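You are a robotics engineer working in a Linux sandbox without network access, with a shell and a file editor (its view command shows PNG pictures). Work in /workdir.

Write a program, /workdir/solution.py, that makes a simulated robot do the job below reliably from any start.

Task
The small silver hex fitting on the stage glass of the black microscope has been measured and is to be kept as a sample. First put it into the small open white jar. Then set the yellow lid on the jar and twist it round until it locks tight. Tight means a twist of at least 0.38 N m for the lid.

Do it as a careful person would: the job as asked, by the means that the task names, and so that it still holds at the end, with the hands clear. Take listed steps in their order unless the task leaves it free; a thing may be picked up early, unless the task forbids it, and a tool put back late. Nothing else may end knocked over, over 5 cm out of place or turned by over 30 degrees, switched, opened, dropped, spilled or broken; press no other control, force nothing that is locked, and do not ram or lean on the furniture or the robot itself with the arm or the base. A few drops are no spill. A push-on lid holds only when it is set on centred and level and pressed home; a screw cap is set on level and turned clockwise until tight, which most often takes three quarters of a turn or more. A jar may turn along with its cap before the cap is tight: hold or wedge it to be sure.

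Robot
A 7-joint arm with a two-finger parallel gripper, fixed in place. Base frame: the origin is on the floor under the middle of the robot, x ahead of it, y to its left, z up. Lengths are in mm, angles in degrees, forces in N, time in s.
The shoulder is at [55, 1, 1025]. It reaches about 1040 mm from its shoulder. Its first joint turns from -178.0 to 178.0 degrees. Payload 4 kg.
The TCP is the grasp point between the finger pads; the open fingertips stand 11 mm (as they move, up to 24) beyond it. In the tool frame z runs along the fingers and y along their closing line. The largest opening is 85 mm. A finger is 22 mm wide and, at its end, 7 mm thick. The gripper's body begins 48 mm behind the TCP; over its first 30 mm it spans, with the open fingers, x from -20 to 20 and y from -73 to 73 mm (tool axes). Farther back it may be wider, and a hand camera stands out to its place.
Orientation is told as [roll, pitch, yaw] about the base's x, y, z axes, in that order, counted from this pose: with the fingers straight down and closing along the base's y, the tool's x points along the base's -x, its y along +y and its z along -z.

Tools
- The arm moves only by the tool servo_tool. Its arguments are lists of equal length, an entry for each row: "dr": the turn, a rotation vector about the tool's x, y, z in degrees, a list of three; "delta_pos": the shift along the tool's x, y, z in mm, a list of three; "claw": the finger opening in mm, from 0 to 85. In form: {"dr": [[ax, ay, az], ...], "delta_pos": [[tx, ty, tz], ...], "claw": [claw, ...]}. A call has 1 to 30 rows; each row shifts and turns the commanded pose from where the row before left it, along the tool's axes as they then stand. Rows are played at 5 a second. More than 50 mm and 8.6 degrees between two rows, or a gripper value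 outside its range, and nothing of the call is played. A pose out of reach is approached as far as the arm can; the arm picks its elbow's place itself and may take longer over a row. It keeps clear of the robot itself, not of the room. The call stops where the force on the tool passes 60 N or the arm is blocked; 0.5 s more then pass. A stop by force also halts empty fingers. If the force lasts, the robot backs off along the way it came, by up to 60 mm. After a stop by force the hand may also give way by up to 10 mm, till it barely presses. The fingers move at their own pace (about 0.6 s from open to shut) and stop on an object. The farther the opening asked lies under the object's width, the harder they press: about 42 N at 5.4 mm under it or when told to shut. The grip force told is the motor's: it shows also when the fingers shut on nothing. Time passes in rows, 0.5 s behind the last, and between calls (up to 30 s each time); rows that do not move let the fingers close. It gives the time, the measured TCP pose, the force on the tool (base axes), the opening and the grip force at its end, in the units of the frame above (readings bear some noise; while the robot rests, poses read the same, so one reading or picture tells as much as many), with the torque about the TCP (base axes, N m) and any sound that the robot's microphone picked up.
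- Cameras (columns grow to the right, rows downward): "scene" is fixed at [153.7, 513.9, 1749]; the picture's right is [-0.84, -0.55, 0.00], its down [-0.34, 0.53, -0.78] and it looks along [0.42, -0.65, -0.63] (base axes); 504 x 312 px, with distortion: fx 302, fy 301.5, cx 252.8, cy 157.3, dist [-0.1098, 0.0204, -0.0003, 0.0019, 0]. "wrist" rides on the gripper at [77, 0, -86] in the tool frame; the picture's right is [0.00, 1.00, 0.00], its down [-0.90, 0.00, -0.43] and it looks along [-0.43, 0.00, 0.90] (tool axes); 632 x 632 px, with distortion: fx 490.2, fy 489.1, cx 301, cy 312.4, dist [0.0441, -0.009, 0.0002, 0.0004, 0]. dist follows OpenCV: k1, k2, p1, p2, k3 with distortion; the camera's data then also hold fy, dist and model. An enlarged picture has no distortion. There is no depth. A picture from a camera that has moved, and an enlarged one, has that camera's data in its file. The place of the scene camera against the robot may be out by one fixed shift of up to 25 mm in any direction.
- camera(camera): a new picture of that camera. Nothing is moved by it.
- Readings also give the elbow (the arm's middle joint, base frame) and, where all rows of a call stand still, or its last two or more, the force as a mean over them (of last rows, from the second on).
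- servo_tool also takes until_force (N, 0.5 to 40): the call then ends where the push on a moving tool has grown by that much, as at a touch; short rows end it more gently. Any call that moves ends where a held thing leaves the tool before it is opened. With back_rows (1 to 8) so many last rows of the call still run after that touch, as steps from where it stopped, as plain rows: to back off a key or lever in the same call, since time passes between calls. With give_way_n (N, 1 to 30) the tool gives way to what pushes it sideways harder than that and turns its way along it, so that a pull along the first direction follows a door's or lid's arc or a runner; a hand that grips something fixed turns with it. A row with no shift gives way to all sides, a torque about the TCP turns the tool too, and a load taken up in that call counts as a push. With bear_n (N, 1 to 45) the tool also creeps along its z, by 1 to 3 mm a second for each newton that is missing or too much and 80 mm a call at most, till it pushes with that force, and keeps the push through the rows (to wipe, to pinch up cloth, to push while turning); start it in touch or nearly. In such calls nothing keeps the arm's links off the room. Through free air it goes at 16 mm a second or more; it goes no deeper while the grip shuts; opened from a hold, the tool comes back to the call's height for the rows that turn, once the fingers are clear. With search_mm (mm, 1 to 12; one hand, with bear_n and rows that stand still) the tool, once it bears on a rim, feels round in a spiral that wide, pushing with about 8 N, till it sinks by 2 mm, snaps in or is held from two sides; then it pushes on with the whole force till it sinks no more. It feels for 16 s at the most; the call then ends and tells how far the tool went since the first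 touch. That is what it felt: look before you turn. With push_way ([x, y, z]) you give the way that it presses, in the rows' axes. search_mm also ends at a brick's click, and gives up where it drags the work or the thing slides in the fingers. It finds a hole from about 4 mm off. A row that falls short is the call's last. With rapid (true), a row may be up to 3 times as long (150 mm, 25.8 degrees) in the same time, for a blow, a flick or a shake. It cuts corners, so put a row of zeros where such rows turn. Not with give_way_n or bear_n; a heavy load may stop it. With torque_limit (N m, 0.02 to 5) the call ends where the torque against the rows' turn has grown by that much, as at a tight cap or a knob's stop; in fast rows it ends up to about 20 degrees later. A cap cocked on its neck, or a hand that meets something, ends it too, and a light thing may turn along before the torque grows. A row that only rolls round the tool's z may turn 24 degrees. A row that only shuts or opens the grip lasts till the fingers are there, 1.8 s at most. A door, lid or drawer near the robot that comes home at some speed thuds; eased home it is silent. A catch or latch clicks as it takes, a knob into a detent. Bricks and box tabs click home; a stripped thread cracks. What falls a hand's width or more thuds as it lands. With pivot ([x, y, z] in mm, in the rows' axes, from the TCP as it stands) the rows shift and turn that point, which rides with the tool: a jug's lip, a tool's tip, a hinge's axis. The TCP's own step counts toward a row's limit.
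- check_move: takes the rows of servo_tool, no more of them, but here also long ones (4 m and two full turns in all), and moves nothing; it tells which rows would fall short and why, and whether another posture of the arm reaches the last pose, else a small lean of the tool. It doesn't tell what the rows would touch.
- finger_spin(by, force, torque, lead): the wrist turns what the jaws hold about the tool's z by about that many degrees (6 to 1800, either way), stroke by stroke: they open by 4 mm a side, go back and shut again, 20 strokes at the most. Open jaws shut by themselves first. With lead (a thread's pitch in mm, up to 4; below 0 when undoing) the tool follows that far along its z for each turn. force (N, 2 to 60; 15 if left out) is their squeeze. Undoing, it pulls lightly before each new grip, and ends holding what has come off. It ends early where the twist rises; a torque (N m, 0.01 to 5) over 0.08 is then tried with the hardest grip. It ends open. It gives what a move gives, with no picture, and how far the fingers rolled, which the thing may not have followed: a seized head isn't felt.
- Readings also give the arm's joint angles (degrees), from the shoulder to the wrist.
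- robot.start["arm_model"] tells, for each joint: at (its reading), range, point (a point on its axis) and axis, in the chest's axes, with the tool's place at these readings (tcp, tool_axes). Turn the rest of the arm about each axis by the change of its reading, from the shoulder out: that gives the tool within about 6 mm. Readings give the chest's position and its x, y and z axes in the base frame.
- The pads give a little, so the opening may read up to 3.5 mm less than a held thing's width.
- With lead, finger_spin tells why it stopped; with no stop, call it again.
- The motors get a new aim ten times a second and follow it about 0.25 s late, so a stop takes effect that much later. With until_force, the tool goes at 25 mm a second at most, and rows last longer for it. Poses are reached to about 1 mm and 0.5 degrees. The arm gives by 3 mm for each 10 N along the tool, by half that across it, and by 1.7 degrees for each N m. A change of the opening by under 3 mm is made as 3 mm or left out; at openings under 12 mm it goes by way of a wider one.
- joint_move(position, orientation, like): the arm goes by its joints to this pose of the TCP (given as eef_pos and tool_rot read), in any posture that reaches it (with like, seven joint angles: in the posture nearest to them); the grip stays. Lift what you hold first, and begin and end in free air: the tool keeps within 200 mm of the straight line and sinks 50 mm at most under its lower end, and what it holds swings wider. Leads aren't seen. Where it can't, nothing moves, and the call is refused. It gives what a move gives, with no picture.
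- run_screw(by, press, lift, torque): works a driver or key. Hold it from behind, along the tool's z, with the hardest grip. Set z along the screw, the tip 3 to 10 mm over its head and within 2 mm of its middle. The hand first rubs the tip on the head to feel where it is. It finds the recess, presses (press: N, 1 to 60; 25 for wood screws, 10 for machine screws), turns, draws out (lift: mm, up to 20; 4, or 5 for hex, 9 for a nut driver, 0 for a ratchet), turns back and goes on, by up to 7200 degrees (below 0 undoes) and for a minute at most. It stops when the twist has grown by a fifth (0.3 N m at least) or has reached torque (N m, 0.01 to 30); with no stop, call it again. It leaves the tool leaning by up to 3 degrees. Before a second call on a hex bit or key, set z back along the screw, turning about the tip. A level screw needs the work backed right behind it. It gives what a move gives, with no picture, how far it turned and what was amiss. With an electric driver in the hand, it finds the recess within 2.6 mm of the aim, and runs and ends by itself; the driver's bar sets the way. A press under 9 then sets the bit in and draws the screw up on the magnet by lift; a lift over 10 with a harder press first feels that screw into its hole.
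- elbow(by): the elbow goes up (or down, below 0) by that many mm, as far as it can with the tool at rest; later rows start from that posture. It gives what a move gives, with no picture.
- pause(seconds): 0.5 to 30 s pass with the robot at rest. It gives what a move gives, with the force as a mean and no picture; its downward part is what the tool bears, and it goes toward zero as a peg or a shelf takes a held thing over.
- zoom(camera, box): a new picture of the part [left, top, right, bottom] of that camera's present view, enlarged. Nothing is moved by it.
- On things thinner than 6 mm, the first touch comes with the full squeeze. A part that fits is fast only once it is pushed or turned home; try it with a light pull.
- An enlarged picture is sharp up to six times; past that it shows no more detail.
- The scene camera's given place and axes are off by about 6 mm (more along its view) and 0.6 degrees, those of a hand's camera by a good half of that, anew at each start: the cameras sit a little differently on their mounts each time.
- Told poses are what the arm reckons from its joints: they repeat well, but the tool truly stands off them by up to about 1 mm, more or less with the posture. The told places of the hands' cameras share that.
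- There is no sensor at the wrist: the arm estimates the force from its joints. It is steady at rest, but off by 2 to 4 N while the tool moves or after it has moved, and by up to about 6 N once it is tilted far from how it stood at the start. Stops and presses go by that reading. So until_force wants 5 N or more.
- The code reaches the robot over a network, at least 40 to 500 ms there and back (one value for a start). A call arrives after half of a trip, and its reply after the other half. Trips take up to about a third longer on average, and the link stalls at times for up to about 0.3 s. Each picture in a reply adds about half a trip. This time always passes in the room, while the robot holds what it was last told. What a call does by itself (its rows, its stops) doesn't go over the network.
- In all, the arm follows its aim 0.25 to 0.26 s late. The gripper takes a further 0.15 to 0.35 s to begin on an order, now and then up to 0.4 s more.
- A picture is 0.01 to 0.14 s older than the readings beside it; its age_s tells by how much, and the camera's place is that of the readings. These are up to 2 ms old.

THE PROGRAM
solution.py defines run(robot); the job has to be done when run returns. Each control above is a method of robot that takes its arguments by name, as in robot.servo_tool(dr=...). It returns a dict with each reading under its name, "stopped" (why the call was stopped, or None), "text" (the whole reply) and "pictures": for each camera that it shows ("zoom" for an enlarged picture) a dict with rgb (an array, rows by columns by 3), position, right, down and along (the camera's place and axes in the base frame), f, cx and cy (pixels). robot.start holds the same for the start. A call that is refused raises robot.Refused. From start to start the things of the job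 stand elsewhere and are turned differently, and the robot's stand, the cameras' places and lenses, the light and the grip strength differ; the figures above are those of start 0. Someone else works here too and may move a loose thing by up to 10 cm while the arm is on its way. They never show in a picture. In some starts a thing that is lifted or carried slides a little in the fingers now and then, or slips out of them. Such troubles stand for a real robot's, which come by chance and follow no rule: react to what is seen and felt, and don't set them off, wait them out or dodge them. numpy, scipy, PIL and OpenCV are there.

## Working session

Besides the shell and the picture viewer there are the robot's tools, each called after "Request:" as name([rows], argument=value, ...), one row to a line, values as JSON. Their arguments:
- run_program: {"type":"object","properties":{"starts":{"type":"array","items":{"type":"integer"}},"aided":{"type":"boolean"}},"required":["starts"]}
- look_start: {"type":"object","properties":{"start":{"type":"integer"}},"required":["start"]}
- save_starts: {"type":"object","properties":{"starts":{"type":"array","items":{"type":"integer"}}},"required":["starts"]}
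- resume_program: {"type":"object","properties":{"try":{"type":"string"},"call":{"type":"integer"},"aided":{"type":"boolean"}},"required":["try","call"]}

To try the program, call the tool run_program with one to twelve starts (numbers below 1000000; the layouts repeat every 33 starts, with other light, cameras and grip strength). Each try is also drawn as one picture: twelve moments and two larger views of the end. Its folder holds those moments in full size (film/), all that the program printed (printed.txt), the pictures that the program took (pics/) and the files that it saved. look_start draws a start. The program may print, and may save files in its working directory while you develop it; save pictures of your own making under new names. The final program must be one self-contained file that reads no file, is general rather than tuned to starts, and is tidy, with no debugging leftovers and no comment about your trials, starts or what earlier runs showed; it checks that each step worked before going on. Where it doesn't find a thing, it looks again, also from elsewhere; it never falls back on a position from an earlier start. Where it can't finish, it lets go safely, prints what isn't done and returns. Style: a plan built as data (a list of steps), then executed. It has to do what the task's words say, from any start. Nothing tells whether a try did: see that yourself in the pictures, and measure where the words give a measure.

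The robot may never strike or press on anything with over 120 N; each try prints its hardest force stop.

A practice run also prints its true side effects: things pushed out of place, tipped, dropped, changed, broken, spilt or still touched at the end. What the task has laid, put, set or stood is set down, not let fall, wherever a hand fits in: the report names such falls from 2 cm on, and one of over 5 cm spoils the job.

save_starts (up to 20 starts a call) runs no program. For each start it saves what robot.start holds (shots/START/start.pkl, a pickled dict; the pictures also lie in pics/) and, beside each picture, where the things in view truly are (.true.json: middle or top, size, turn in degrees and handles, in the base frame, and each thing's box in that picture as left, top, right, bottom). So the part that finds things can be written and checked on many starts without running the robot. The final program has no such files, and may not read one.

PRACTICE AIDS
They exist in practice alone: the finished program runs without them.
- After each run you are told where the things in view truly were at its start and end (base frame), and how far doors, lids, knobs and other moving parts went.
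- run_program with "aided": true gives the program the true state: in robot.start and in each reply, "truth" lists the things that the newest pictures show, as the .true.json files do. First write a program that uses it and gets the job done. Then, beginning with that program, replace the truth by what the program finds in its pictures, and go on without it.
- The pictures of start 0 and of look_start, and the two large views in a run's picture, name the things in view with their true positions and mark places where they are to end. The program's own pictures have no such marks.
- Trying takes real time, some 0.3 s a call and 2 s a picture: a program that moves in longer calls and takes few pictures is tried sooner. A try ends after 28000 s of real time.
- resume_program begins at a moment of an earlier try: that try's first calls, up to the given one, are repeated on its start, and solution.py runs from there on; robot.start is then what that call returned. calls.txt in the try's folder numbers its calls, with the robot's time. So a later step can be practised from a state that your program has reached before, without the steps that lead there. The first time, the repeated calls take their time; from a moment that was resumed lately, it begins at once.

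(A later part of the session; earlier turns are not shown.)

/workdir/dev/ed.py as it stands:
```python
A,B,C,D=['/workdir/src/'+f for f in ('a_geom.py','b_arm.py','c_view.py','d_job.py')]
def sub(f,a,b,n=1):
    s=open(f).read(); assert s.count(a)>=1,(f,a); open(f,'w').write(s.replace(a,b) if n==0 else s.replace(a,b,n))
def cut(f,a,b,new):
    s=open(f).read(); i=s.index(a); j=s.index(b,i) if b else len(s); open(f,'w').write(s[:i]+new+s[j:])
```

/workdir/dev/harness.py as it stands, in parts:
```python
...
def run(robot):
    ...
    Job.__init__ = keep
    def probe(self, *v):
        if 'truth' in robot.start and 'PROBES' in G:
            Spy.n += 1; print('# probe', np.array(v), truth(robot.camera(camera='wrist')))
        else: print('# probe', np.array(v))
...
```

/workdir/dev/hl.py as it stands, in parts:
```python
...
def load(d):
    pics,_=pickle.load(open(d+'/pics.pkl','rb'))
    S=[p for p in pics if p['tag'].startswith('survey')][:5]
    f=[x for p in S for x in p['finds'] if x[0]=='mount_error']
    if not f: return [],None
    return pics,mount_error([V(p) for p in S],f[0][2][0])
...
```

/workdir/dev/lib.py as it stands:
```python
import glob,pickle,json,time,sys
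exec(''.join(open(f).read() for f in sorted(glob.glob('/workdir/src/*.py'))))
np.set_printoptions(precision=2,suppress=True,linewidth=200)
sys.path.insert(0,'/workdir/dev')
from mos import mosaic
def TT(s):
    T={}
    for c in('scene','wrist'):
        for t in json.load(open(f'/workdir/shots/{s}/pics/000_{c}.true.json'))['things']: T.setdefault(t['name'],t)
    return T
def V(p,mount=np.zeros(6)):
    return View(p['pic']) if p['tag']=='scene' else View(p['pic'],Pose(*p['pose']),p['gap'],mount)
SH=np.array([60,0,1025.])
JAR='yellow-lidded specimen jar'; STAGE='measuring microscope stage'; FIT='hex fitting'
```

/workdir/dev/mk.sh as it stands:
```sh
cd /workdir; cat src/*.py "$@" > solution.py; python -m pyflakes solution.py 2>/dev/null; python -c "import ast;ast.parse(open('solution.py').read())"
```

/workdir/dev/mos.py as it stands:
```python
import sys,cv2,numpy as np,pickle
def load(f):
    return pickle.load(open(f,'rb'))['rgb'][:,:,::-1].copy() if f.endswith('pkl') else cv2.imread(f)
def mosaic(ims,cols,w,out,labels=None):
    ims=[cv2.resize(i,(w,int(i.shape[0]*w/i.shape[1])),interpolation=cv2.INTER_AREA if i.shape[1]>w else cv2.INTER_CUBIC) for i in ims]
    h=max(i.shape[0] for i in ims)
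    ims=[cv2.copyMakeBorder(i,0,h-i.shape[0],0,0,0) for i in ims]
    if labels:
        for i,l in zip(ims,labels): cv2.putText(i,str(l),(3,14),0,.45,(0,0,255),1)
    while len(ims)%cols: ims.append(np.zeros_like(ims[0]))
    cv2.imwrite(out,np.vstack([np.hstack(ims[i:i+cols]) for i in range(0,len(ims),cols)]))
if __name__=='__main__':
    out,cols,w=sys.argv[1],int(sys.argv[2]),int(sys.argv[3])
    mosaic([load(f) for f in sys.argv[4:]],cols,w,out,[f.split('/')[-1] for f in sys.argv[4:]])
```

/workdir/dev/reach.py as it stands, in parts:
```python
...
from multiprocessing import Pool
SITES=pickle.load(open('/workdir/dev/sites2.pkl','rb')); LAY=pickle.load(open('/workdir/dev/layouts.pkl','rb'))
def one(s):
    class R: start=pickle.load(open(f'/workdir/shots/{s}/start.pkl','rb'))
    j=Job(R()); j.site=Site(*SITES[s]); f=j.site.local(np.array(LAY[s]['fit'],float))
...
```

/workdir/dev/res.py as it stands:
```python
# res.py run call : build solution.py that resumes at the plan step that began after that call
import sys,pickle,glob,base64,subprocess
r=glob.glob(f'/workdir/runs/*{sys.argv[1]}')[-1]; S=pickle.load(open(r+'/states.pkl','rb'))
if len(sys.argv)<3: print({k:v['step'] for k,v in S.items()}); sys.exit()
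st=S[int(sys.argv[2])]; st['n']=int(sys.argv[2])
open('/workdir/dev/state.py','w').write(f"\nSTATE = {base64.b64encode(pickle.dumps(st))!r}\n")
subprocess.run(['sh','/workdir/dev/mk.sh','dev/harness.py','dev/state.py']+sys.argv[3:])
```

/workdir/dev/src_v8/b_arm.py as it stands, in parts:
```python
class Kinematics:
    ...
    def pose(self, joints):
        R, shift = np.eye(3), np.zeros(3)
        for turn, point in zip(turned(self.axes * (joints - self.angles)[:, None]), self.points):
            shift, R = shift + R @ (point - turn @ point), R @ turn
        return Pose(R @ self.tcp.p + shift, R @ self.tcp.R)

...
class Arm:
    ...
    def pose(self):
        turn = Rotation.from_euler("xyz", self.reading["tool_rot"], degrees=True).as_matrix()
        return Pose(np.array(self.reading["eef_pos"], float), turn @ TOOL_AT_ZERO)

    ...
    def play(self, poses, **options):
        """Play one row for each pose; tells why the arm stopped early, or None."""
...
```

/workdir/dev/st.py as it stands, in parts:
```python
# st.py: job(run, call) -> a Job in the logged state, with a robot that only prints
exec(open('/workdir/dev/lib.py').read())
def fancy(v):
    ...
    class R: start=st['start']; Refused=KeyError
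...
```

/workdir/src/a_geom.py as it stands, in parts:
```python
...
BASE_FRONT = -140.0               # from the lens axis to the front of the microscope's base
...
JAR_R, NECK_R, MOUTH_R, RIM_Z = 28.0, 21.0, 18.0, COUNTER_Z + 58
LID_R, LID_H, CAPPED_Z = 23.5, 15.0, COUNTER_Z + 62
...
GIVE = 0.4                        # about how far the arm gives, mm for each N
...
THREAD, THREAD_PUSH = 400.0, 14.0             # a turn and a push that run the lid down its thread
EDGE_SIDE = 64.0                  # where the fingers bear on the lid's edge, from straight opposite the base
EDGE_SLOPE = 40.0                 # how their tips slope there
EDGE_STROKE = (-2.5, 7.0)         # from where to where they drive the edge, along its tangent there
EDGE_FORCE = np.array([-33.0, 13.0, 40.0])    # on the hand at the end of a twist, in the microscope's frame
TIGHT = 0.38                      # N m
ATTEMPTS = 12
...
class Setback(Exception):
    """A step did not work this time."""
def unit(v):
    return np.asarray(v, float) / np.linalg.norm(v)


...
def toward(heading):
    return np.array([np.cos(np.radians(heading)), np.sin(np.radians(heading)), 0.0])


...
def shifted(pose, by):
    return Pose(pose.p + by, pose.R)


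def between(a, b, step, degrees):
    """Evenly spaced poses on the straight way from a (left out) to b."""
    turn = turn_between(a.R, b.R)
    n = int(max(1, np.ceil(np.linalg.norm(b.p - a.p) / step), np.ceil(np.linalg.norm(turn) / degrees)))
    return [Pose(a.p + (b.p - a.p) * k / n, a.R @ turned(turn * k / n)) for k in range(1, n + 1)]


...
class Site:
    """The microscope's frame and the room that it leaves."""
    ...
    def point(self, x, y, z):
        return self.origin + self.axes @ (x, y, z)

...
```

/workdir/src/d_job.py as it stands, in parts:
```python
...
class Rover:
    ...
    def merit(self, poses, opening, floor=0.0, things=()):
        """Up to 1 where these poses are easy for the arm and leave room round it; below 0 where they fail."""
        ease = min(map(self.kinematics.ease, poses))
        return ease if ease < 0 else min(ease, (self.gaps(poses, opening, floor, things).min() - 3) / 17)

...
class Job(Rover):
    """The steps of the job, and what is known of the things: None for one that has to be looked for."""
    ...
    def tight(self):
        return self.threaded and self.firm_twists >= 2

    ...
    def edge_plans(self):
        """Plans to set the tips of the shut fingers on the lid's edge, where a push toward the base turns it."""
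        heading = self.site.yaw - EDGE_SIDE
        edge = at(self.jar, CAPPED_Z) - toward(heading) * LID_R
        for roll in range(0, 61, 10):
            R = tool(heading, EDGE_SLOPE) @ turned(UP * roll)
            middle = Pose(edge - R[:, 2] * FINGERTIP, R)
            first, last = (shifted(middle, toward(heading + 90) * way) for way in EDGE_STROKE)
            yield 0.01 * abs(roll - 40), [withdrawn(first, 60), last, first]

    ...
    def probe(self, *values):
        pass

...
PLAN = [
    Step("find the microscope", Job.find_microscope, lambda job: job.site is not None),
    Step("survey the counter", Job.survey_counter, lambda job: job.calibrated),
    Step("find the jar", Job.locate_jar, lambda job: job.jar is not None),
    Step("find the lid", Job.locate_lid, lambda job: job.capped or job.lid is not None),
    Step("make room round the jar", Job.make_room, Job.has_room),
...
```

```bash
cd /workdir; ls -t dev/x*.py dev/e*.py dev/y*.py | tr '\n' ' '; echo; cat dev/x8.py | head -40; grep -l "torque\|twist" runs/0[0-5]*/printed.txt runs/0[0-5]*/log.txt 2>/dev/null | tr '\n' ' '
```

```text
dev/x.py dev/err2.py dev/err.py dev/y0.py dev/y3.py dev/y2.py dev/y1.py dev/ed.py dev/x14.py dev/x13.py dev/x12.py dev/x11.py dev/x10.py dev/x9.py dev/x5.py dev/x8.py dev/x7.py dev/x6.py dev/x4.py dev/x3.py dev/x1.py dev/x2.py dev/e18.py dev/e17.py dev/e16.py dev/e15.py dev/e14.py dev/e13.py dev/e12.py dev/e11.py dev/e10.py dev/e9.py dev/e8.py dev/e7.py dev/e6.py dev/e5.py dev/e4.py dev/e3.py dev/e2.py dev/e1.py 

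def experiment(j):
    arm = j.arm
    arm.claw = 62
    sight, grasp = j.best(j.upright_plans(j.jar, CAP_GRIP_Z, j.azimuth(j.jar)), 62)
    j.go(sight); j.spot_jar(j.look())
    arm.move(Pose(at(j.jar, 1010), grasp.R))
    def regrip():
        j.roll(-(150 - arm.joints[6]))
        arm.settle(Pose(at(j.jar, CAP_GRIP_Z), tool(heading_of(arm.pose.R))))
        j.take(Pose(j.jar, np.eye(3)), 43, 50, "lid")
    regrip(); j.probe()
    for push, limits in ((43, (0.6, 0.5, 0.45, 0.4, 0.36, 0.32, 0.28, 0.24, 0.2)), (10, (0.3, 0.24, 0.2, 0.16, 0.12, 0.09, 0.06))):
        for limit in limits:
            if arm.joints[6] < -100:
                j.jar = at(arm.pose.p, RIM_Z); j.release(62); regrip()
            arm.play([arm.pose] * 8, bear_n=push); t0, h0 = arm.torque[2], heading_of(arm.pose.R)
            s = j.roll(44, bear_n=push, torque_limit=limit)
            print('# push', push, 'limit', limit, 'Tz', t0, arm.torque[2], 'turned', round(wrap(h0 - heading_of(arm.pose.R))), (s or '')[:110])
        j.probe()
    j.release(62); arm.move(shifted(arm.pose, UP * 70))
PLAN[:] = [Step("wedge the jar", experiment)]
ATTEMPTS = 1
runs/004_start0/printed.txt runs/005_start0/printed.txt runs/006_start0/log.txt runs/007_start0/log.txt runs/008_start0/log.txt runs/009_start0/log.txt runs/010_start0/log.txt runs/011_start0/log.txt runs/012_start0/log.txt runs/013_start0/log.txt runs/014_start0/log.txt runs/015_start0/log.txt runs/016_start0/log.txt runs/017_start0/log.txt runs/018_start0/log.txt runs/019_start0/log.txt runs/020_start0/log.txt runs/021_start0/log.txt runs/022_start0/log.txt runs/026_start0/log.txt runs/027_start0/log.txt runs/028_start0/log.txt runs/031_start0/log.txt runs/031_start4/log.txt runs/032_start0/log.txt runs/032_start5/log.txt runs/039_start0/log.txt runs/040_start0/log.txt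 runs/042_start0/log.txt runs/043_start0/log.txt runs/044_start4/log.txt runs/045_start4/log.txt runs/046_start4/log.txt runs/047_start4/log.txt runs/048_start4/log.txt runs/049_start4/log.txt runs/050_start4/log.txt runs/051_start4/log.txt runs/053_start0/log.txt runs/054_start4/log.txt runs/055_start4/log.txt runs/056_start4/log.txt runs/057_start4/log.txt runs/058_start4/log.txt runs/059_start4/log.txt 
```

```bash
cd /workdir; grep -l "^# push" runs/*/log.txt; for f in $(grep -l "^# push" runs/*/log.txt | tail -2); do echo $f; grep -E "^# " $f | sed -E 's/fit\[[^]]*\]\S* //' | cut -c1-170 | head -22; done; for r in 004 005 006 007 008 009 010 011 012 013 014 015 016 017 018 019 020 021 022; do echo -n "$r: "; grep -h -i -E "twist|torque" runs/${r}_start0/log.txt runs/${r}_start0/printed.txt 2>/dev/null | grep -v "^ft_torque" | tail -1 | tail -c 200; done
```

```text
runs/052_start0/log.txt
runs/053_start0/log.txt
runs/052_start0/log.txt
# probe [] jar[480, 161, 943]y27t0 lid[480, 161, 968]y-132t0 REL -159
# probe [] jar[483, 163, 943]y46t1 lid[482, 163, 969]y-12t1 REL -58
# push 6 Fz 6.6 Tz [ -6.  21. -10.   9.  -4.   8. -10.  18. -16.  11. -12.  -5.] mean 0.003
# probe [] jar[480, 161, 943]y64t0 lid[480, 161, 969]y-12t0 REL -76
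# push 40 Fz 41.0 Tz [  0.  11.   4.   7.   1.  13. -17.   7.  -2.  14.  -9.   8.] mean 0.031
# probe [] jar[484, 163, 943]y67t0 lid[484, 163, 969]y-12t0 REL -79
# probe [] jar[484, 163, 943]y67t0 lid[484, 163, 968]y-42t1 REL -109
# probe [] jar[484, 164, 943]y68t0 lid[484, 163, 969]y-13t0 REL -81
runs/053_start0/log.txt
# probe [] jar[479, 161, 943]y27t0 lid[479, 161, 968]y-133t0 REL -160
# push 43 limit 0.6 Tz 0.04 0.13 turned 43 
# push 43 limit 0.5 Tz -0.02 0.06 turned 44 
# push 43 limit 0.45 Tz -0.07 0.08 turned 44 
# push 43 limit 0.4 Tz -0.06 0.1 turned 8 stopped in row 2: the torque grew by the amount asked; the commanded pose is now the measured one
# push 43 limit 0.36 Tz 0.11 0.19 turned 44 
# push 43 limit 0.32 Tz 0.06 0.12 turned 25 stopped in row 2: the torque grew by the amount asked; the commanded pose is now the measured one
# push 43 limit 0.28 Tz 0.1 0.21 turned 44 
# push 43 limit 0.24 Tz -0.11 0.01 turned 14 stopped in row 2: the torque grew by the amount asked; the commanded pose is now the measured one
# push 43 limit 0.2 Tz 0.05 0.0 turned 2 stopped in row 1: the torque grew by the amount asked; the commanded pose is now the measured one
# probe [] jar[504, 174, 943]y126t0 lid[504, 174, 968]y-40t0 REL -166
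# push 10 limit 0.3 Tz 0.0 0.09 turned 44 
# push 10 limit 0.24 Tz 0.01 -0.02 turned 44 
# push 10 limit 0.2 Tz -0.03 0.05 turned 44 
# push 10 limit 0.16 Tz 0.05 0.02 turned 44 
# push 10 limit 0.12 Tz 0.02 -0.06 turned 44 
# push 10 limit 0.09 Tz -0.08 -0.06 turned 5 stopped in row 2: the torque grew by the amount asked; the commanded pose is now the measured one
# push 10 limit 0.06 Tz -0.06 0.02 turned 3 stopped in row 1: the torque grew by the amount asked; the commanded pose is now the measured one
# probe [] jar[508, 170, 944]y-102t3 lid[507, 171, 969]y92t3 REL -166
004: t', 'wrist_force', 'ft_torque', 'finger_gap', 'finger_force', 'joint angles', 'elbow', "joints allow a turn about the tool's z of", 'chest position', 'chest axes', 'truth', 'pictures']) dict_keys([])
005: 9] | elbow: [183.0, 121.9, 1407.9] | joints allow a turn about the tool's z of: [210.0, -190.0] | chest position: [-0.0, 0.0, 1024.8] | chest axes: [[1.0, 0.0, 0.0], [0.0, 1.0, 0.0], [0.0, 0.0, 1.0]]
006: er); short by 2.0 mm and 4.0 degrees) | joints allow a turn about the tool's z of: [360.0, 0.0] | chest position: [-0.0, 0.0, 1024.8] | chest axes: [[1.0, 0.0, 0.0], [0.0, 1.0, 0.0], [0.0, 0.0, 1.0]]
007: 5.9] | elbow: [153.1, -1.0, 1435.0] | joints allow a turn about the tool's z of: [300.0, -50.0] | chest position: [-0.0, 0.0, 1024.8] | chest axes: [[1.0, 0.0, 0.0], [0.0, 1.0, 0.0], [0.0, 0.0, 1.0]]
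008: .1] | elbow: [219.0, -1.0, 1414.9] | joints allow a turn about the tool's z of: [290.0, -130.0] | chest position: [-0.0, 0.0, 1024.8] | chest axes: [[1.0, 0.0, 0.0], [0.0, 1.0, 0.0], [0.0, 0.0, 1.0]]
009: 5] | elbow: [197.9, 323.1, 1257.0] | joints allow a turn about the tool's z of: [130.0, -270.0] | chest position: [-0.0, 0.0, 1024.8] | chest axes: [[1.0, 0.0, 0.0], [0.0, 1.0, 0.0], [0.0, 0.0, 1.0]]
010: 2.3] | elbow: [216.1, 1.9, 1416.0] | joints allow a turn about the tool's z of: [290.0, -130.0] | chest position: [-0.0, 0.0, 1024.8] | chest axes: [[1.0, 0.0, 0.0], [0.0, 1.0, 0.0], [0.0, 0.0, 1.0]]
011: 83.1, 104.0, 1414.1] | joints allow a turn about the tool's z of: [90.0, -360.0] | chest position: [-0.3, -0.3, 1024.7] | chest axes: [[1.0, 0.0, 0.0005], [0.0, 1.0, 0.0002], [-0.0005, -0.0002, 1.0]]
012: 0 | joint angles: [41.9, 22.8, 30.8, 95.2, -13.5, 64.4, -134.3] | elbow: [188.1, 106.0, 1411.1] | chest position: [0.1, -0.2, 1024.8] | chest axes: [[1.0, 0.0, 0.0], [0.0, 1.0, 0.0], [0.0, 0.0, 1.0]]
013: 5.3] | elbow: [236.1, 57.9, 1402.9] | joints allow a turn about the tool's z of: [200.0, -250.0] | chest position: [0.1, 0.1, 1024.8] | chest axes: [[1.0, 0.0, 0.0], [0.0, 1.0, 0.0], [0.0, 0.0, 1.0]]
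014: 7] | elbow: [222.1, 55.2, 1409.1] | joints allow a turn about the tool's z of: [220.0, -260.0] | chest position: [-0.2, -0.1, 1024.9] | chest axes: [[1.0, 0.0, 0.0], [0.0, 1.0, 0.0], [0.0, 0.0, 1.0]]
015: 0] | chest position: [0.0, -0.0, 1024.9] | chest axes: [[1.0, 0.0, 0.0], [0.0, 1.0, 0.0], [0.0, 0.0, 1.0]] | stopped in row 1: the held thing left the tool; the commanded pose is now the measured one
016: .6] | elbow: [224.3, 63.0, 1407.3] | joints allow a turn about the tool's z of: [210.0, -250.0] | chest position: [0.0, -0.1, 1024.8] | chest axes: [[1.0, 0.0, 0.0], [0.0, 1.0, 0.0], [0.0, 0.0, 1.0]]
017: .3] | elbow: [180.9, 54.1, 1424.0] | joints allow a turn about the tool's z of: [170.0, -250.0] | chest position: [-0.0, 0.0, 1024.8] | chest axes: [[1.0, 0.0, 0.0], [0.0, 1.0, 0.0], [0.0, 0.0, 1.0]]
018: 5] | elbow: [221.0, 223.0, 1343.1] | joints allow a turn about the tool's z of: [110.0, -330.0] | chest position: [-0.0, 0.0, 1024.8] | chest axes: [[1.0, 0.0, 0.0], [0.0, 1.0, 0.0], [0.0, 0.0, 1.0]]
019: 1] | elbow: [230.0, 285.9, 1283.0] | joints allow a turn about the tool's z of: [110.0, -330.0] | chest position: [-0.0, 0.0, 1024.8] | chest axes: [[1.0, 0.0, 0.0], [0.0, 1.0, 0.0], [0.0, 0.0, 1.0]]
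020: 7] | elbow: [133.8, 250.9, 1353.9] | joints allow a turn about the tool's z of: [150.0, -330.0] | chest position: [-0.0, 0.1, 1024.8] | chest axes: [[1.0, 0.0, 0.0], [0.0, 1.0, 0.0], [0.0, 0.0, 1.0]]
021: ] | elbow: [134.1, 273.1, 1337.2] | joints allow a turn about the tool's z of: [140.0, -330.0] | chest position: [-0.2, -0.0, 1024.6] | chest axes: [[1.0, 0.0, 0.0], [0.0, 1.0, 0.0], [0.0, 0.0, 1.0]]
022: .4] | elbow: [132.9, 274.1, 1336.0] | joints allow a turn about the tool's z of: [140.0, -330.0] | chest position: [0.2, 0.1, 1024.8] | chest axes: [[1.0, 0.0, 0.0], [0.0, 1.0, 0.0], [0.0, 0.0, 1.0]]
```

```bash
cd /workdir; cat > dev/x.py <<'E'

EDGE_SLOPE = 28.0
PRESS = np.array([-20.0, 13.0, 47.0])
def twist(self, tare):
    arm, start, heading = self.arm, self.arm.pose.p, self.site.yaw + 90 - EDGE_SIDE
    force, twists, way = np.zeros(3), [0.0, 0.0], EDGE_STROKE[0]
    press = self.site.axes @ unit(PRESS)
    full = 54 - max(0, tare @ press)
    for k in range(14):
        size = np.linalg.norm(force)
        tangent = toward(heading - np.degrees(way / LID_R))
        if k < 3:
            step = GIVE * (force - press * min(full, size * 0.8 + 22))
        else:
            step = arm.pose.R[:, 2] * GIVE * (full - size) + tangent * 1.2
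        if arm.play(between(arm.pose, shifted(arm.pose, step), 4, 7)):
            raise Setback("the fingers do not stay on the lid's edge")
        force, way = arm.force - tare, EDGE_STROKE[0] + (arm.pose.p - start) @ toward(heading)
        twists = sorted(twists + [-force @ toward(heading - np.degrees(way / LID_R)) * LID_R / 1000])
        self.probe(*(force @ self.site.axes), np.linalg.norm(arm.force), -force @ toward(heading - np.degrees(way / LID_R)) * LID_R / 10, way, -force @ toward(heading) * LID_R / 10, arm.pose.p[2] - start[2])
        if way > EDGE_STROKE[1] or arm.pose.p[2] < start[2] - 4:
            break
    return twists[-2]
Job.twist = twist
N = [0]
_t = Job.tighten_lid
def tl(self):
    N[0] += 1
    if N[0] > 2: raise KeyError
    _t(self); self.firm_twists = 0
PLAN[-2] = PLAN[-2]._replace(action=tl)
E
python dev/res.py 079_start34 125 dev/x.py; cat > dev/pr.sh <<'E'
grep -E "^# probe|STEP|bore|feel<|: the |PIC.*tighten" $(ls -d runs/*$1 | tail -1)/log.txt | sed -E 's/fit\[[^]]*\]\S* //; s/ +/ /g; s/ F \[.*//; s/PIC.*\|//' | cut -c1-150
E
```

```text
(no output)
```

Request:
resume_program(try="079_start34", call=125, aided=true)

```text
start 34: the program ran to its end; ended at 382 s after 47 calls; force stops 0; side effects: none; picture: runs/081_start34/film.png
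truly, at the start (base frame, mm): hex fitting middle [609.0, 312.0, 1155.0], turned 68.0 degrees; yellow-lidded specimen jar middle [350.0, 303.0, 943.0], turned -173.0 degrees; measuring microscope front feed screw middle [556.0, 114.0, 1062.0], turned to 0.0 degrees (shut -3600.0, open 3600.0); measuring microscope power button middle [795.0, -39.0, 955.0], slid to -0.0 (shut 0.0, open 3.0); measuring microscope side feed screw middle [819.0, 89.0, 1124.0], turned to 0.0 degrees (shut -3600.0, open 3600.0); measuring microscope lamp dial middle [446.0, 248.0, 978.0], turned to 180.0 degrees (shut 0.0, open 180.0); measuring microscope stage middle [630.0, 275.0, 1114.0], slid to 0.0 (shut -20.0, open 20.0); measuring microscope cross slide middle [629.0, 275.0, 1062.0], slid to 0.0 (shut -20.0, open 20.0)
truly, at the end (base frame, mm): yellow-lidded specimen jar middle [482.0, 187.0, 943.0], turned -42.0 degrees; measuring microscope lamp dial middle [446.0, 248.0, 978.0], turned to 180.0 degrees (shut 0.0, open 180.0); lid middle [482.0, 187.0, 968.0], turned -91.0 degrees; measuring microscope cross slide middle [629.0, 275.0, 1062.0], slid to 0.0 (shut -20.0, open 20.0); measuring microscope stage middle [630.0, 275.0, 1114.0], slid to 0.0 (shut -20.0, open 20.0); fourth counter unit shallow drawer middle [664.0, 155.0, 765.0], slid to 0.0 (shut 0.0, open 394.0); third counter unit shallow drawer middle [336.0, 485.0, 766.0], slid to 0.0 (shut 0.0, open 394.0); instrument case middle [476.0, 603.0, 944.0], turned -45.0 degrees; measuring microscope side feed screw middle [819.0, 89.0, 1124.0], turned to 0.0 degrees (shut -3600.0, open 3600.0)
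truly, parts that move: measuring microscope front feed screw turns from -3600 (shut) to 3600 (open) degrees: 0 at the start, 0 to 0 on the way, 0 at the end; measuring microscope power button slides from 0 (shut) to 3 (open) mm: -0 at the start, -0 to -0 on the way, -0 at the end; measuring microscope side feed screw turns from -3600 (shut) to 3600 (open) degrees: 0 at the start, 0 to 0 on the way, 0 at the end; measuring microscope lamp dial turns from 0 (shut) to 180 (open) degrees: 180 at the start, 180 to 180 on the way, 180 at the end; measuring microscope stage slides from -20 (shut) to 20 (open) mm: 0 at the start, 0 to 0 on the way, 0 at the end; measuring microscope cross slide slides from -20 (shut) to 20 (open) mm: 0 at the start, 0 to 0 on the way, 0 at the end; fourth counter unit shallow drawer slides from 0 (shut) to 394 (open) mm: 0 at the start, 0 to 0 on the way, 0 at the end; measuring microscope head slides from 0 (shut) to 40 (open) mm: 10 at the start, 10 to 10 on the way, 10 at the end
```

```bash
cd /workdir; sh dev/pr.sh start34
```

```text
STEP twist the lid tight call 125
129  jar[475, 195, 943]y-7t0 lid[475, 195, 968]y-45t0 REL -38
133 t327 servo feel<touch_edge<tighten_lid [442.6 204.9 996.2] h-55.4 t28.0 r-17.2
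# probe [-9.4 4.8 14.2 17.8 13.3 -1.8 14.9 -0.4]
# probe [-13.9 6. 27.9 31.7 21.7 -1.3 23.3 -1. ]
# probe [-17.5 9. 37.7 42.5 26.4 -0.8 27.7 -1.3]
# probe [-21.6 12.5 45.2 51.5 33. 0.1 32.7 -1.3]
# probe [-21.5 11.3 48.1 53.8 35.7 1. 33.8 -1.6]
# probe [-21.6 10.7 47.6 53.3 37.7 1.6 34.6 -1.7]
# probe [-21.1 10.8 47.7 53.2 38.9 3. 33.5 -1.4]
# probe [-20.2 10. 48.2 53.1 39.9 4.7 32.3 -1.6]
# probe [-18.6 11.8 47. 51.8 38.5 6.8 27.1 -1.4]
# probe [-18.2 11.9 48.1 52.7 41. 9.2 26.3 -1.7]
The lid bore a twist of 0.40 N m.
149  jar[478, 190, 943]y-23t0 lid[478, 190, 968]y-71t0 REL -48
STEP twist the lid tight call 149
152  jar[478, 190, 943]y-23t0 lid[478, 190, 968]y-71t0 REL -48
156 t361 servo feel<touch_edge<tighten_lid [445.7 198.7 996.6] h-55.8 t27.8 r-17.2
# probe [-6.1 5.3 13.5 16.4 6.7 -0.9 7.4 -0.8]
# probe [-14.3 8.9 27.7 33.2 21.1 0. 21. -1. ]
# probe [-17.7 10.9 37.3 43.5 28. 1.1 26.2 -1.5]
# probe [-21.3 14.1 44.8 52.3 34.8 2. 30.5 -1.6]
# probe [-23.2 14.1 45.1 53.4 39.6 2.3 34.4 -1.6]
# probe [-24.6 12.1 47.9 56. 45.3 2.8 39.4 -1.6]
# probe [-24.7 11.8 46.2 54.5 46.3 3.1 40. -1.6]
# probe [-25.9 12.2 46.1 55.1 49.9 3.7 42.2 -1.6]
# probe [-25.6 10.5 45.6 54.2 53.7 5.7 43.4 -1.7]
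# probe [-24.2 11.4 45. 53.1 52.6 7.4 39.3 -2. ]
The lid bore a twist of 0.53 N m.
172  jar[482, 187, 943]y-42t0 lid[482, 187, 968]y-91t0 REL -49
STEP twist the lid tight call 172
```

```bash
cd /workdir; cat > dev/xt.py <<'E'

def twist(self, tare):
    arm, start, heading = self.arm, self.arm.pose.p, self.site.yaw + 90 - EDGE_SIDE
    force, twists = np.zeros(3), [0.0, 0.0]
    for lean in LEANS:
        goal = self.site.axes @ unit(PRESS + lean * (EDGE_FORCE - PRESS))
        full = 54 - max(0, tare @ goal)
        step = GIVE * (force - goal * min(full, np.linalg.norm(force) * 0.8 + 22))
        if arm.play(between(arm.pose, shifted(arm.pose, step), 4, 7)):
            raise Setback("the fingers do not stay on the lid's edge")
        force, way = arm.force - tare, EDGE_STROKE[0] + (arm.pose.p - start) @ toward(heading)
        twists = sorted(twists + [-force @ toward(heading - np.degrees(way / LID_R)) * LID_R / 1000])
        self.probe(*(force @ self.site.axes), np.linalg.norm(arm.force), -force @ toward(heading - np.degrees(way / LID_R)) * LID_R / 10, way, -force @ toward(heading) * LID_R / 10, arm.pose.p[2] - start[2])
        if way > EDGE_STROKE[1] or arm.pose.p[2] < start[2] - 4:
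            break
    return twists[-2]
Job.twist = twist
N = [0]
_t = Job.tighten_lid
def tl(self):
    N[0] += 1
    if N[0] > 2: raise KeyError
    _t(self); self.firm_twists = 0
PLAN[-2] = PLAN[-2]._replace(action=tl)
E
cat > dev/x.py <<'E'

EDGE_SLOPE, EDGE_SIDE = 42.0, 47.0
PRESS, EDGE_FORCE = np.array([-30.0, 10.0, 44.0]), np.array([-41.0, 9.0, 36.0])
LEANS = (0, 0, 0, 0, 0.25, 0.5, 0.75, 1, 1, 1)
E
python dev/res.py 079_start34 125 dev/x.py dev/xt.py
```

```text
(no output)
```

Request:
resume_program(try="079_start34", call=125, aided=true)

```text
start 34: the program ran to its end; ended at 377 s after 43 calls; force stops 0; side effects: none; picture: runs/082_start34/film.png
truly, at the start (base frame, mm): hex fitting middle [609.0, 312.0, 1155.0], turned 68.0 degrees; yellow-lidded specimen jar middle [350.0, 303.0, 943.0], turned -173.0 degrees; measuring microscope front feed screw middle [556.0, 114.0, 1062.0], turned to 0.0 degrees (shut -3600.0, open 3600.0); measuring microscope power button middle [795.0, -39.0, 955.0], slid to -0.0 (shut 0.0, open 3.0); measuring microscope side feed screw middle [819.0, 89.0, 1124.0], turned to 0.0 degrees (shut -3600.0, open 3600.0); measuring microscope lamp dial middle [446.0, 248.0, 978.0], turned to 180.0 degrees (shut 0.0, open 180.0); measuring microscope stage middle [630.0, 275.0, 1114.0], slid to 0.0 (shut -20.0, open 20.0); measuring microscope cross slide middle [629.0, 275.0, 1062.0], slid to 0.0 (shut -20.0, open 20.0)
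truly, at the end (base frame, mm): yellow-lidded specimen jar middle [481.0, 187.0, 943.0], turned -30.0 degrees; measuring microscope lamp dial middle [446.0, 248.0, 978.0], turned to 180.0 degrees (shut 0.0, open 180.0); lid middle [481.0, 187.0, 968.0], turned -82.0 degrees; measuring microscope front feed screw middle [556.0, 114.0, 1062.0], turned to 0.0 degrees (shut -3600.0, open 3600.0); measuring microscope cross slide middle [629.0, 275.0, 1062.0], slid to 0.0 (shut -20.0, open 20.0); measuring microscope stage middle [630.0, 275.0, 1114.0], slid to 0.0 (shut -20.0, open 20.0); fourth counter unit shallow drawer middle [664.0, 155.0, 765.0], slid to 0.0 (shut 0.0, open 394.0); third counter unit shallow drawer middle [336.0, 485.0, 766.0], slid to 0.0 (shut 0.0, open 394.0); instrument case middle [476.0, 603.0, 944.0], turned -45.0 degrees; measuring microscope side feed screw middle [819.0, 89.0, 1124.0], turned to 0.0 degrees (shut -3600.0, open 3600.0)
truly, parts that move: measuring microscope front feed screw turns from -3600 (shut) to 3600 (open) degrees: 0 at the start, 0 to 0 on the way, 0 at the end; measuring microscope power button slides from 0 (shut) to 3 (open) mm: -0 at the start, -0 to -0 on the way, -0 at the end; measuring microscope side feed screw turns from -3600 (shut) to 3600 (open) degrees: 0 at the start, 0 to 0 on the way, 0 at the end; measuring microscope lamp dial turns from 0 (shut) to 180 (open) degrees: 180 at the start, 180 to 180 on the way, 180 at the end; measuring microscope stage slides from -20 (shut) to 20 (open) mm: 0 at the start, 0 to 0 on the way, 0 at the end; measuring microscope cross slide slides from -20 (shut) to 20 (open) mm: 0 at the start, 0 to 0 on the way, 0 at the end; fourth counter unit shallow drawer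 slides from 0 (shut) to 394 (open) mm: 0 at the start, 0 to 0 on the way, 0 at the end; measuring microscope head slides from 0 (shut) to 40 (open) mm: 10 at the start, 10 to 10 on the way, 10 at the end
```

```bash
cd /workdir; sh dev/pr.sh start34
```

```text
STEP twist the lid tight call 125
131  jar[475, 195, 943]y-7t0 lid[475, 195, 968]y-45t0 REL -38
135 t330 servo feel<touch_edge<tighten_lid [436.7 193.9 993.5] h-33.9 t42.1 r-24.9
# probe [-12. 1.9 17. 20.4 16.3 -1.3 17.5 -0.4]
# probe [-21.1 6.6 27.6 34.9 24.2 -0.8 25.8 -0.7]
# probe [-27.2 9. 38.7 47.6 31. -0.5 32.4 -1.1]
# probe [-30. 10.3 43.3 53.1 34.3 -0.2 34.9 -1.5]
# probe [-31.4 10.6 43.9 54.5 37.8 0.3 36.9 -1.5]
# probe [-30.5 10.7 41.6 52.2 37.5 0.8 35.2 -1.3]
# probe [-31.8 11.3 38.4 50.7 44.7 2.8 36.5 -1.3]
# probe [-27. 11.7 32.5 43.5 49.9 9.3 27.6 -0.7]
The lid bore a twist of 0.45 N m.
148  jar[479, 191, 943]y-16t0 lid[479, 191, 968]y-66t0 REL -50
STEP twist the lid tight call 148
151  jar[479, 191, 943]y-16t0 lid[479, 191, 968]y-66t0 REL -50
155 t360 servo feel<touch_edge<tighten_lid [440.7 190.9 993.6] h-33.7 t42.0 r-24.6
# probe [-9.4 5.8 13.1 18. 4.4 -2.3 6.8 -0.8]
# probe [-19.3 6.5 26.7 34.6 19.5 -1.7 22.7 -1. ]
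# probe [-26.8 9.9 38.2 48.7 27.6 -0.9 30.1 -1.1]
# probe [-29.9 10.5 42.7 54.2 34.7 0.1 34.5 -1.6]
# probe [-27.7 11.4 40.7 51.5 32.4 1.2 29.3 -1.4]
# probe [-29.6 12.1 40.3 52.4 43.4 4.3 31.5 -1.3]
# probe [-30.2 12.9 36.8 50.4 50.4 6.9 31.4 -1.3]
# probe [-24. 13.7 33.8 44.6 49.5 13.3 19.3 -1.3]
The lid bore a twist of 0.49 N m.
168  jar[481, 187, 943]y-30t0 lid[481, 187, 968]y-82t0 REL -52
STEP twist the lid tight call 168
```

```bash
cd /workdir; cat > dev/x.py <<'E'

EDGE_SLOPE, EDGE_SIDE = 45.0, 40.0
PRESS, EDGE_FORCE = np.array([-35.0, 9.0, 40.0]), np.array([-43.0, 6.0, 34.0])
LEANS = (0, 0, 0, 0, 0.25, 0.5, 0.75, 1, 1, 1)
E
python dev/res.py 079_start34 125 dev/x.py dev/xt.py
```

```text
(no output)
```

Request:
resume_program(try="079_start34", call=125, aided=true)

```text
start 34: the program ran to its end; ended at 380 s after 46 calls; force stops 0; side effects: none; picture: runs/083_start34/film.png
truly, at the start (base frame, mm): hex fitting middle [609.0, 312.0, 1155.0], turned 68.0 degrees; yellow-lidded specimen jar middle [350.0, 303.0, 943.0], turned -173.0 degrees; measuring microscope front feed screw middle [556.0, 114.0, 1062.0], turned to 0.0 degrees (shut -3600.0, open 3600.0); measuring microscope power button middle [795.0, -39.0, 955.0], slid to -0.0 (shut 0.0, open 3.0); measuring microscope side feed screw middle [819.0, 89.0, 1124.0], turned to 0.0 degrees (shut -3600.0, open 3600.0); measuring microscope lamp dial middle [446.0, 248.0, 978.0], turned to 180.0 degrees (shut 0.0, open 180.0); measuring microscope stage middle [630.0, 275.0, 1114.0], slid to 0.0 (shut -20.0, open 20.0); measuring microscope cross slide middle [629.0, 275.0, 1062.0], slid to 0.0 (shut -20.0, open 20.0)
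truly, at the end (base frame, mm): yellow-lidded specimen jar middle [478.0, 192.0, 943.0], turned -36.0 degrees; measuring microscope lamp dial middle [446.0, 248.0, 978.0], turned to 180.0 degrees (shut 0.0, open 180.0); lid middle [478.0, 192.0, 968.0], turned -85.0 degrees; measuring microscope front feed screw middle [556.0, 114.0, 1062.0], turned to 0.0 degrees (shut -3600.0, open 3600.0); measuring microscope cross slide middle [629.0, 275.0, 1062.0], slid to 0.0 (shut -20.0, open 20.0); measuring microscope stage middle [630.0, 275.0, 1114.0], slid to 0.0 (shut -20.0, open 20.0); fourth counter unit shallow drawer middle [664.0, 155.0, 765.0], slid to 0.0 (shut 0.0, open 394.0); third counter unit shallow drawer middle [336.0, 485.0, 766.0], slid to 0.0 (shut 0.0, open 394.0); instrument case middle [476.0, 603.0, 944.0], turned -45.0 degrees; measuring microscope side feed screw middle [819.0, 89.0, 1124.0], turned to 0.0 degrees (shut -3600.0, open 3600.0)
truly, parts that move: measuring microscope front feed screw turns from -3600 (shut) to 3600 (open) degrees: 0 at the start, 0 to 0 on the way, 0 at the end; measuring microscope power button slides from 0 (shut) to 3 (open) mm: -0 at the start, -0 to -0 on the way, -0 at the end; measuring microscope side feed screw turns from -3600 (shut) to 3600 (open) degrees: 0 at the start, 0 to 0 on the way, 0 at the end; measuring microscope lamp dial turns from 0 (shut) to 180 (open) degrees: 180 at the start, 180 to 180 on the way, 180 at the end; measuring microscope stage slides from -20 (shut) to 20 (open) mm: 0 at the start, 0 to 0 on the way, 0 at the end; measuring microscope cross slide slides from -20 (shut) to 20 (open) mm: 0 at the start, 0 to 0 on the way, 0 at the end; fourth counter unit shallow drawer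 slides from 0 (shut) to 394 (open) mm: 0 at the start, 0 to 0 on the way, 0 at the end; measuring microscope head slides from 0 (shut) to 40 (open) mm: 10 at the start, 10 to 10 on the way, 10 at the end
```

```bash
cd /workdir; sh dev/pr.sh start34
```

```text
STEP twist the lid tight call 125
131  jar[475, 195, 943]y-7t0 lid[475, 195, 968]y-45t0 REL -38
135 t330 servo feel<touch_edge<tighten_lid [436. 189.5 992.5] h-25.5 t45.0 r-26.0
# probe [-12.6 2. 16.8 20.3 12.9 -2.1 15.3 -0.4]
# probe [-24.7 6.7 29.3 38.2 20.5 -2. 25.2 -0.6]
# probe [-34.2 9.3 39.3 52.3 28.5 -2. 34.9 -1. ]
# probe [-33.7 7.8 39.6 51.9 28.9 -2.5 36.9 -1.2]
# probe [-36.6 7.9 40.4 54.5 32. -2.7 41.1 -1.1]
# probe [-36.1 7.7 38. 52.4 31.7 -2.7 40.7 -0.7]
# probe [-36. 6.9 35. 50.2 35.9 -1.9 42. -0.6]
# probe [-39.9 8.7 35.8 53.9 41.6 -0.8 44.5 -0.1]
# probe [-40.4 8.7 33.3 52.8 47.3 0.5 45.3 0.2]
# probe [-39.9 10.2 33.9 53. 52.4 2.9 41.9 0.1]
The lid bore a twist of 0.47 N m.
150  jar[478, 192, 943]y-15t0 lid[478, 192, 968]y-62t0 REL -47
STEP twist the lid tight call 150
153  jar[478, 192, 943]y-15t0 lid[478, 192, 968]y-62t0 REL -47
157 t362 servo feel<touch_edge<tighten_lid [438.4 186.2 992.2] h-25.5 t45.0 r-26.0
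# probe [-14. 4.3 15.9 21.5 10.4 -2.1 13.3 0. ]
# probe [-23.9 6.6 27.7 37.1 20.4 -1.8 24.4 -0.4]
# probe [-33.8 10. 38. 51.7 26.9 -1.8 32.9 -0.6]
# probe [-33.9 8.8 40. 53. 30.5 -1.5 35.4 -0.7]
# probe [-36. 9.7 40.9 55.2 34. -0.9 36.9 -0.6]
# probe [-34.4 9. 38.5 52.3 37.9 0.6 35.8 -0.6]
# probe [-36.4 12.5 35.3 52.2 45. 3.6 32.4 0. ]
# probe [-36.2 11.5 34.2 51.1 54.8 6.4 34. 0. ]
# probe [-38.9 12.2 34.9 53.7 63.4 7.8 36.8 -0.2]
The lid bore a twist of 0.55 N m.
171  jar[478, 192, 943]y-36t0 lid[478, 192, 968]y-85t0 REL -49
STEP twist the lid tight call 171
```

```bash
cd /workdir; cat > dev/xs.py <<'E'

def twist(self, tare):
    arm, start, heading = self.arm, self.arm.pose.p, self.site.yaw + 90 - EDGE_SIDE
    force, twists, way = np.zeros(3), [0.0, 0.0], EDGE_STROKE[0]
    goal = self.site.axes @ unit(PRESS)
    full = FULL - max(0, tare @ goal)
    for k in range(4 + len(STROKES)):
        if k < 4:
            step = GIVE * (force - goal * min(full, np.linalg.norm(force) * 0.8 + 22))
        else:
            step = toward(heading - np.degrees((way + STROKES[k - 4] / 3) / LID_R)) * STROKES[k - 4] + arm.pose.R[:, 2] * GIVE * (full - np.linalg.norm(force))
        if arm.play(between(arm.pose, shifted(arm.pose, step), 4, 7)):
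            raise Setback("the fingers do not stay on the lid's edge")
        force, way = arm.force - tare, EDGE_STROKE[0] + (arm.pose.p - start) @ toward(heading)
        twists = sorted(twists + [-force @ toward(heading - np.degrees(way / LID_R)) * LID_R / 1000])
        self.probe(*(force @ self.site.axes), np.linalg.norm(arm.force), -force @ toward(heading - np.degrees(way / LID_R)) * LID_R / 10, way, -force @ toward(heading) * LID_R / 10, arm.pose.p[2] - start[2])
        if way > EDGE_STROKE[1] or arm.pose.p[2] < start[2] - 4:
            break
    return twists[-1]
Job.twist = twist
N = [0]
_t = Job.tighten_lid
def tl(self):
    N[0] += 1
    if N[0] > 3: raise KeyError
    _t(self); self.firm_twists = 0
PLAN[-2] = PLAN[-2]._replace(action=tl)
E
cat > dev/x.py <<'E'

EDGE_SLOPE, EDGE_SIDE = 42.0, 47.0
PRESS, FULL, STROKES = np.array([-30.0, 10.0, 44.0]), 52, (8,)
E
python dev/res.py 079_start34 125 dev/x.py dev/xs.py
```

```text
(no output)
```

Request:
resume_program(try="079_start34", call=125, aided=true)

```text
start 34: the program ran to its end; ended at 398 s after 54 calls; force stops 0; side effects: none; picture: runs/084_start34/film.png
truly, at the start (base frame, mm): hex fitting middle [609.0, 312.0, 1155.0], turned 68.0 degrees; yellow-lidded specimen jar middle [350.0, 303.0, 943.0], turned -173.0 degrees; measuring microscope front feed screw middle [556.0, 114.0, 1062.0], turned to 0.0 degrees (shut -3600.0, open 3600.0); measuring microscope power button middle [795.0, -39.0, 955.0], slid to -0.0 (shut 0.0, open 3.0); measuring microscope side feed screw middle [819.0, 89.0, 1124.0], turned to 0.0 degrees (shut -3600.0, open 3600.0); measuring microscope lamp dial middle [446.0, 248.0, 978.0], turned to 180.0 degrees (shut 0.0, open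 180.0); measuring microscope stage middle [630.0, 275.0, 1114.0], slid to 0.0 (shut -20.0, open 20.0); measuring microscope cross slide middle [629.0, 275.0, 1062.0], slid to 0.0 (shut -20.0, open 20.0)
truly, at the end (base frame, mm): yellow-lidded specimen jar middle [478.0, 192.0, 943.0], turned -41.0 degrees; measuring microscope lamp dial middle [446.0, 248.0, 978.0], turned to 180.0 degrees (shut 0.0, open 180.0); lid middle [478.0, 192.0, 968.0], turned -92.0 degrees; measuring microscope front feed screw middle [556.0, 114.0, 1062.0], turned to 0.0 degrees (shut -3600.0, open 3600.0); measuring microscope cross slide middle [629.0, 275.0, 1062.0], slid to 0.0 (shut -20.0, open 20.0); measuring microscope stage middle [630.0, 275.0, 1114.0], slid to 0.0 (shut -20.0, open 20.0); fourth counter unit shallow drawer middle [664.0, 155.0, 765.0], slid to 0.0 (shut 0.0, open 394.0); third counter unit shallow drawer middle [336.0, 485.0, 766.0], slid to 0.0 (shut 0.0, open 394.0); instrument case middle [476.0, 603.0, 944.0], turned -45.0 degrees; measuring microscope side feed screw middle [819.0, 89.0, 1124.0], turned to 0.0 degrees (shut -3600.0, open 3600.0)
truly, parts that move: measuring microscope front feed screw turns from -3600 (shut) to 3600 (open) degrees: 0 at the start, 0 to 0 on the way, 0 at the end; measuring microscope power button slides from 0 (shut) to 3 (open) mm: -0 at the start, -0 to -0 on the way, -0 at the end; measuring microscope side feed screw turns from -3600 (shut) to 3600 (open) degrees: 0 at the start, 0 to 0 on the way, 0 at the end; measuring microscope lamp dial turns from 0 (shut) to 180 (open) degrees: 180 at the start, 180 to 180 on the way, 180 at the end; measuring microscope stage slides from -20 (shut) to 20 (open) mm: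 0 at the start, 0 to 0 on the way, 0 at the end; measuring microscope cross slide slides from -20 (shut) to 20 (open) mm: 0 at the start, 0 to 0 on the way, 0 at the end; fourth counter unit shallow drawer slides from 0 (shut) to 394 (open) mm: 0 at the start, 0 to 0 on the way, 0 at the end; measuring microscope head slides from 0 (shut) to 40 (open) mm: 10 at the start, 10 to 10 on the way, 10 at the end
```

```bash
cd /workdir; sh dev/pr.sh start34
```

```text
STEP twist the lid tight call 125
131  jar[475, 195, 943]y-7t0 lid[475, 195, 968]y-45t0 REL -38
135 t330 servo feel<touch_edge<tighten_lid [436.6 194.6 993.4] h-33.3 t42.3 r-24.6
# probe [-9.7 4.8 16.7 20.3 7.1 -1.8 9. -0.6]
# probe [-19.8 8.1 27. 35. 20.7 -0.3 21.2 -0.8]
# probe [-26.8 11.5 38.5 48.7 29.7 0.8 27.7 -1.3]
# probe [-26.8 10.3 40.4 50. 32.5 1.2 29.5 -1.5]
# probe [-25.1 13.9 40.6 49.9 49.1 11.8 20.9 -2.1]
The lid bore a twist of 0.49 N m.
145  jar[477, 193, 943]y-17t0 lid[477, 193, 968]y-69t0 REL -52
STEP twist the lid tight call 145
148  jar[477, 193, 943]y-17t0 lid[477, 193, 968]y-69t0 REL -52
152 t357 servo feel<touch_edge<tighten_lid [437.9 191.9 992.9] h-34.0 t41.8 r-24.6
# probe [-11.8 6.9 15.4 20.3 7.2 -1.6 9.3 -0.5]
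# probe [-19.9 8.1 27.9 35.1 19.8 -0.8 21.3 -0.7]
# probe [-27.7 11.2 39.1 49.1 30.3 0.3 29.6 -1.1]
# probe [-26.4 10.7 40.4 49.3 32.3 1.6 28.4 -1.3]
# probe [-34.2 11.5 45.5 58.1 60.6 7. 40.3 -1.2]
The lid bore a twist of 0.61 N m.
162  jar[477, 193, 943]y-33t0 lid[477, 193, 968]y-85t0 REL -52
STEP twist the lid tight call 162
165  jar[477, 193, 943]y-33t0 lid[477, 193, 968]y-85t0 REL -52
169 t384 servo feel<touch_edge<tighten_lid [439.5 192.5 994.1] h-33.4 t42.1 r-24.5
# probe [-12.8 4.7 16. 21.7 12.1 -1.9 14.5 -0.7]
# probe [-22.6 7.2 29. 38.1 23.8 -1.7 27.3 -1.1]
# probe [-28.9 9.1 38.6 49.8 30.6 -1.7 35.1 -1.3]
# probe [-30. 9.1 43.3 54.1 32.2 -1.8 37. -1.5]
# probe [-34.7 6.4 41.6 55.2 54.1 1.7 49.3 -1.2]
The lid bore a twist of 0.54 N m.
179  jar[478, 192, 943]y-41t0 lid[478, 192, 968]y-92t0 REL -51
STEP twist the lid tight call 179
```

```bash
cd /workdir; cat > /tmp/t.py <<'E'
exec(open('/workdir/dev/lib.py').read())
SITES=pickle.load(open('/workdir/dev/sites2.pkl','rb'))
for side,slope in ((64,40),(52,42),(47,42),(47,38)):
    EDGE_SIDE,EDGE_SLOPE=side,slope; out=[]
    for s in range(33):
        class R: start=dict(pickle.load(open(f'/workdir/shots/{s}/start.pkl','rb')))
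        j=Job(R()); j.site=Site(*SITES[s]); row=[]
        for y in (62,52,32):
            j.jar=j.site.point(BASE_FRONT-JAR_R,y,RIM_Z)
            row.append([j.merit(p,0) for c,p in j.edge_plans()])
        out.append(row)
    out=np.array(out); print(side,slope,'min over layouts of best',out.max(2).min(0),'by roll',out[:,1].min(0),out[:,1].max(0),'worst',np.argsort(out.max(2).min(1))[:6],np.sort(out.max(2).min(1))[:6])
E
python /tmp/t.py
```

```text
64 40 min over layouts of best [0.35 0.31 0.26] by roll [ 0.31  0.31  0.31  0.31  0.07 -0.63 -0.61] [1. 1. 1. 1. 1. 1. 1.] worst [29 20 22 14  4  0] [0.26 0.35 0.45 0.77 1.   1.  ]
52 42 min over layouts of best [-0.23 -0.24 -0.22] by roll [-0.24 -0.24 -0.24 -0.24 -0.24 -0.61 -0.62] [1. 1. 1. 1. 1. 1. 1.] worst [29 22 20 14 21  3] [-0.24 -0.18 -0.12  0.18  0.48  0.56]
47 42 min over layouts of best [-0.27 -0.27 -0.27] by roll [-0.27 -0.27 -0.27 -0.27 -0.27 -0.48 -0.48] [1. 1. 1. 1. 1. 1. 1.] worst [22 29 20 14 21 24] [-0.27 -0.2  -0.13 -0.08  0.22  0.34]
47 38 min over layouts of best [0.04 0.03 0.04] by roll [ 0.03  0.03  0.03  0.03  0.03 -0.03 -0.66] [1. 1. 1. 1. 1. 1. 1.] worst [22 29 14 20 21 24] [0.03 0.08 0.11 0.17 0.31 0.41]
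```

```bash
cd /workdir; sed -i 's/for side,slope in .*/for side,slope in ((50,35),(48,35),(48,33),(50,32)):/' /tmp/t.py; python /tmp/t.py
```

```text
50 35 min over layouts of best [0.28 0.27 0.26] by roll [ 0.27  0.27  0.27  0.27  0.27  0.19 -0.65] [1. 1. 1. 1. 1. 1. 1.] worst [22 29 14 20 21 24] [0.26 0.28 0.37 0.4  0.53 0.62]
48 35 min over layouts of best [0.26 0.25 0.26] by roll [ 0.25  0.25  0.25  0.25  0.25  0.25 -0.56] [1. 1. 1. 1. 1. 1. 1.] worst [22 29 14 20 21 24] [0.25 0.29 0.32 0.4  0.47 0.56]
48 33 min over layouts of best [0.4 0.4 0.4] by roll [ 0.4   0.4   0.4   0.4   0.4   0.4  -0.32] [1. 1. 1. 1. 1. 1. 1.] worst [22 29 14 20 21 24] [0.4  0.43 0.45 0.54 0.56 0.64]
50 32 min over layouts of best [0.48 0.47 0.47] by roll [ 0.47  0.47  0.47  0.47  0.47  0.47 -0.3 ] [1. 1. 1. 1. 1. 1. 1.] worst [22 29 14 20 21 24] [0.47 0.5  0.55 0.62 0.66 0.74]
```

```bash
cd /workdir; cat > /tmp/e.py <<'E'
exec(open('dev/ed.py').read())
cut(A,'EDGE_SIDE = 64.0','TIGHT = 0.38','''EDGE_SIDE = 48.0                  # where the fingers bear on the lid's edge, from straight opposite the base
EDGE_SLOPE = 35.0                 # how their tips slope there
EDGE_FORCE = np.array([-28.0, 9.5, 41.0])     # on the hand while it wedges the jar so, in the microscope's frame
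EDGE_WAY = (-2.5, 10.0)           # between where and where they stay on the edge, along its tangent there
EDGE_STROKE = 8.0                 # how far they drive it at a time
''')
sub(D,'for way in EDGE_STROKE)','for way in EDGE_WAY)')
cut(D,'    def twist(self, tare):','    def probe(self','''    def twist(self, tare):
        """Press the jar by its lid's edge into the corner between the counter and the base, then drive that edge
        along; tells the twist that the lid bore."""
        arm, start, heading = self.arm, self.arm.pose.p, self.site.yaw + 90 - EDGE_SIDE
        goal = self.site.axes @ unit(EDGE_FORCE)
        full = np.linalg.norm(EDGE_FORCE) - max(0, tare @ goal)
        force, way, tangent = np.zeros(3), EDGE_WAY[0], toward(heading)
        for stroke in (0, 0, 0, 0, EDGE_STROKE):
            size = np.linalg.norm(force)
            step = (tangent * min(stroke, EDGE_WAY[1] - way) + arm.pose.R[:, 2] * GIVE * (full - size) if stroke
                    else GIVE * (force - goal * min(full, 0.8 * size + 22)))
            if arm.play(between(arm.pose, shifted(arm.pose, step), 4, 7)):
                raise Setback("the fingers do not stay on the lid's edge")
            force, way = arm.force - tare, EDGE_WAY[0] + (arm.pose.p - start) @ toward(heading)
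            tangent = toward(heading - np.degrees(way / LID_R))
            self.probe(*(force @ self.site.axes), np.linalg.norm(arm.force), -force @ tangent * LID_R / 10, way, -force @ toward(heading) * LID_R / 10, arm.pose.p[2] - start[2])
            if way > EDGE_WAY[1] - 3 or arm.pose.p[2] < start[2] - 4:
                break
        return -force @ tangent * LID_R / 1000

''')
sub(D,'self.firm_twists >= 2','self.firm_twists >= 3')
E
python /tmp/e.py; sh dev/mk.sh dev/harness.py
```

```text
(no output)
```

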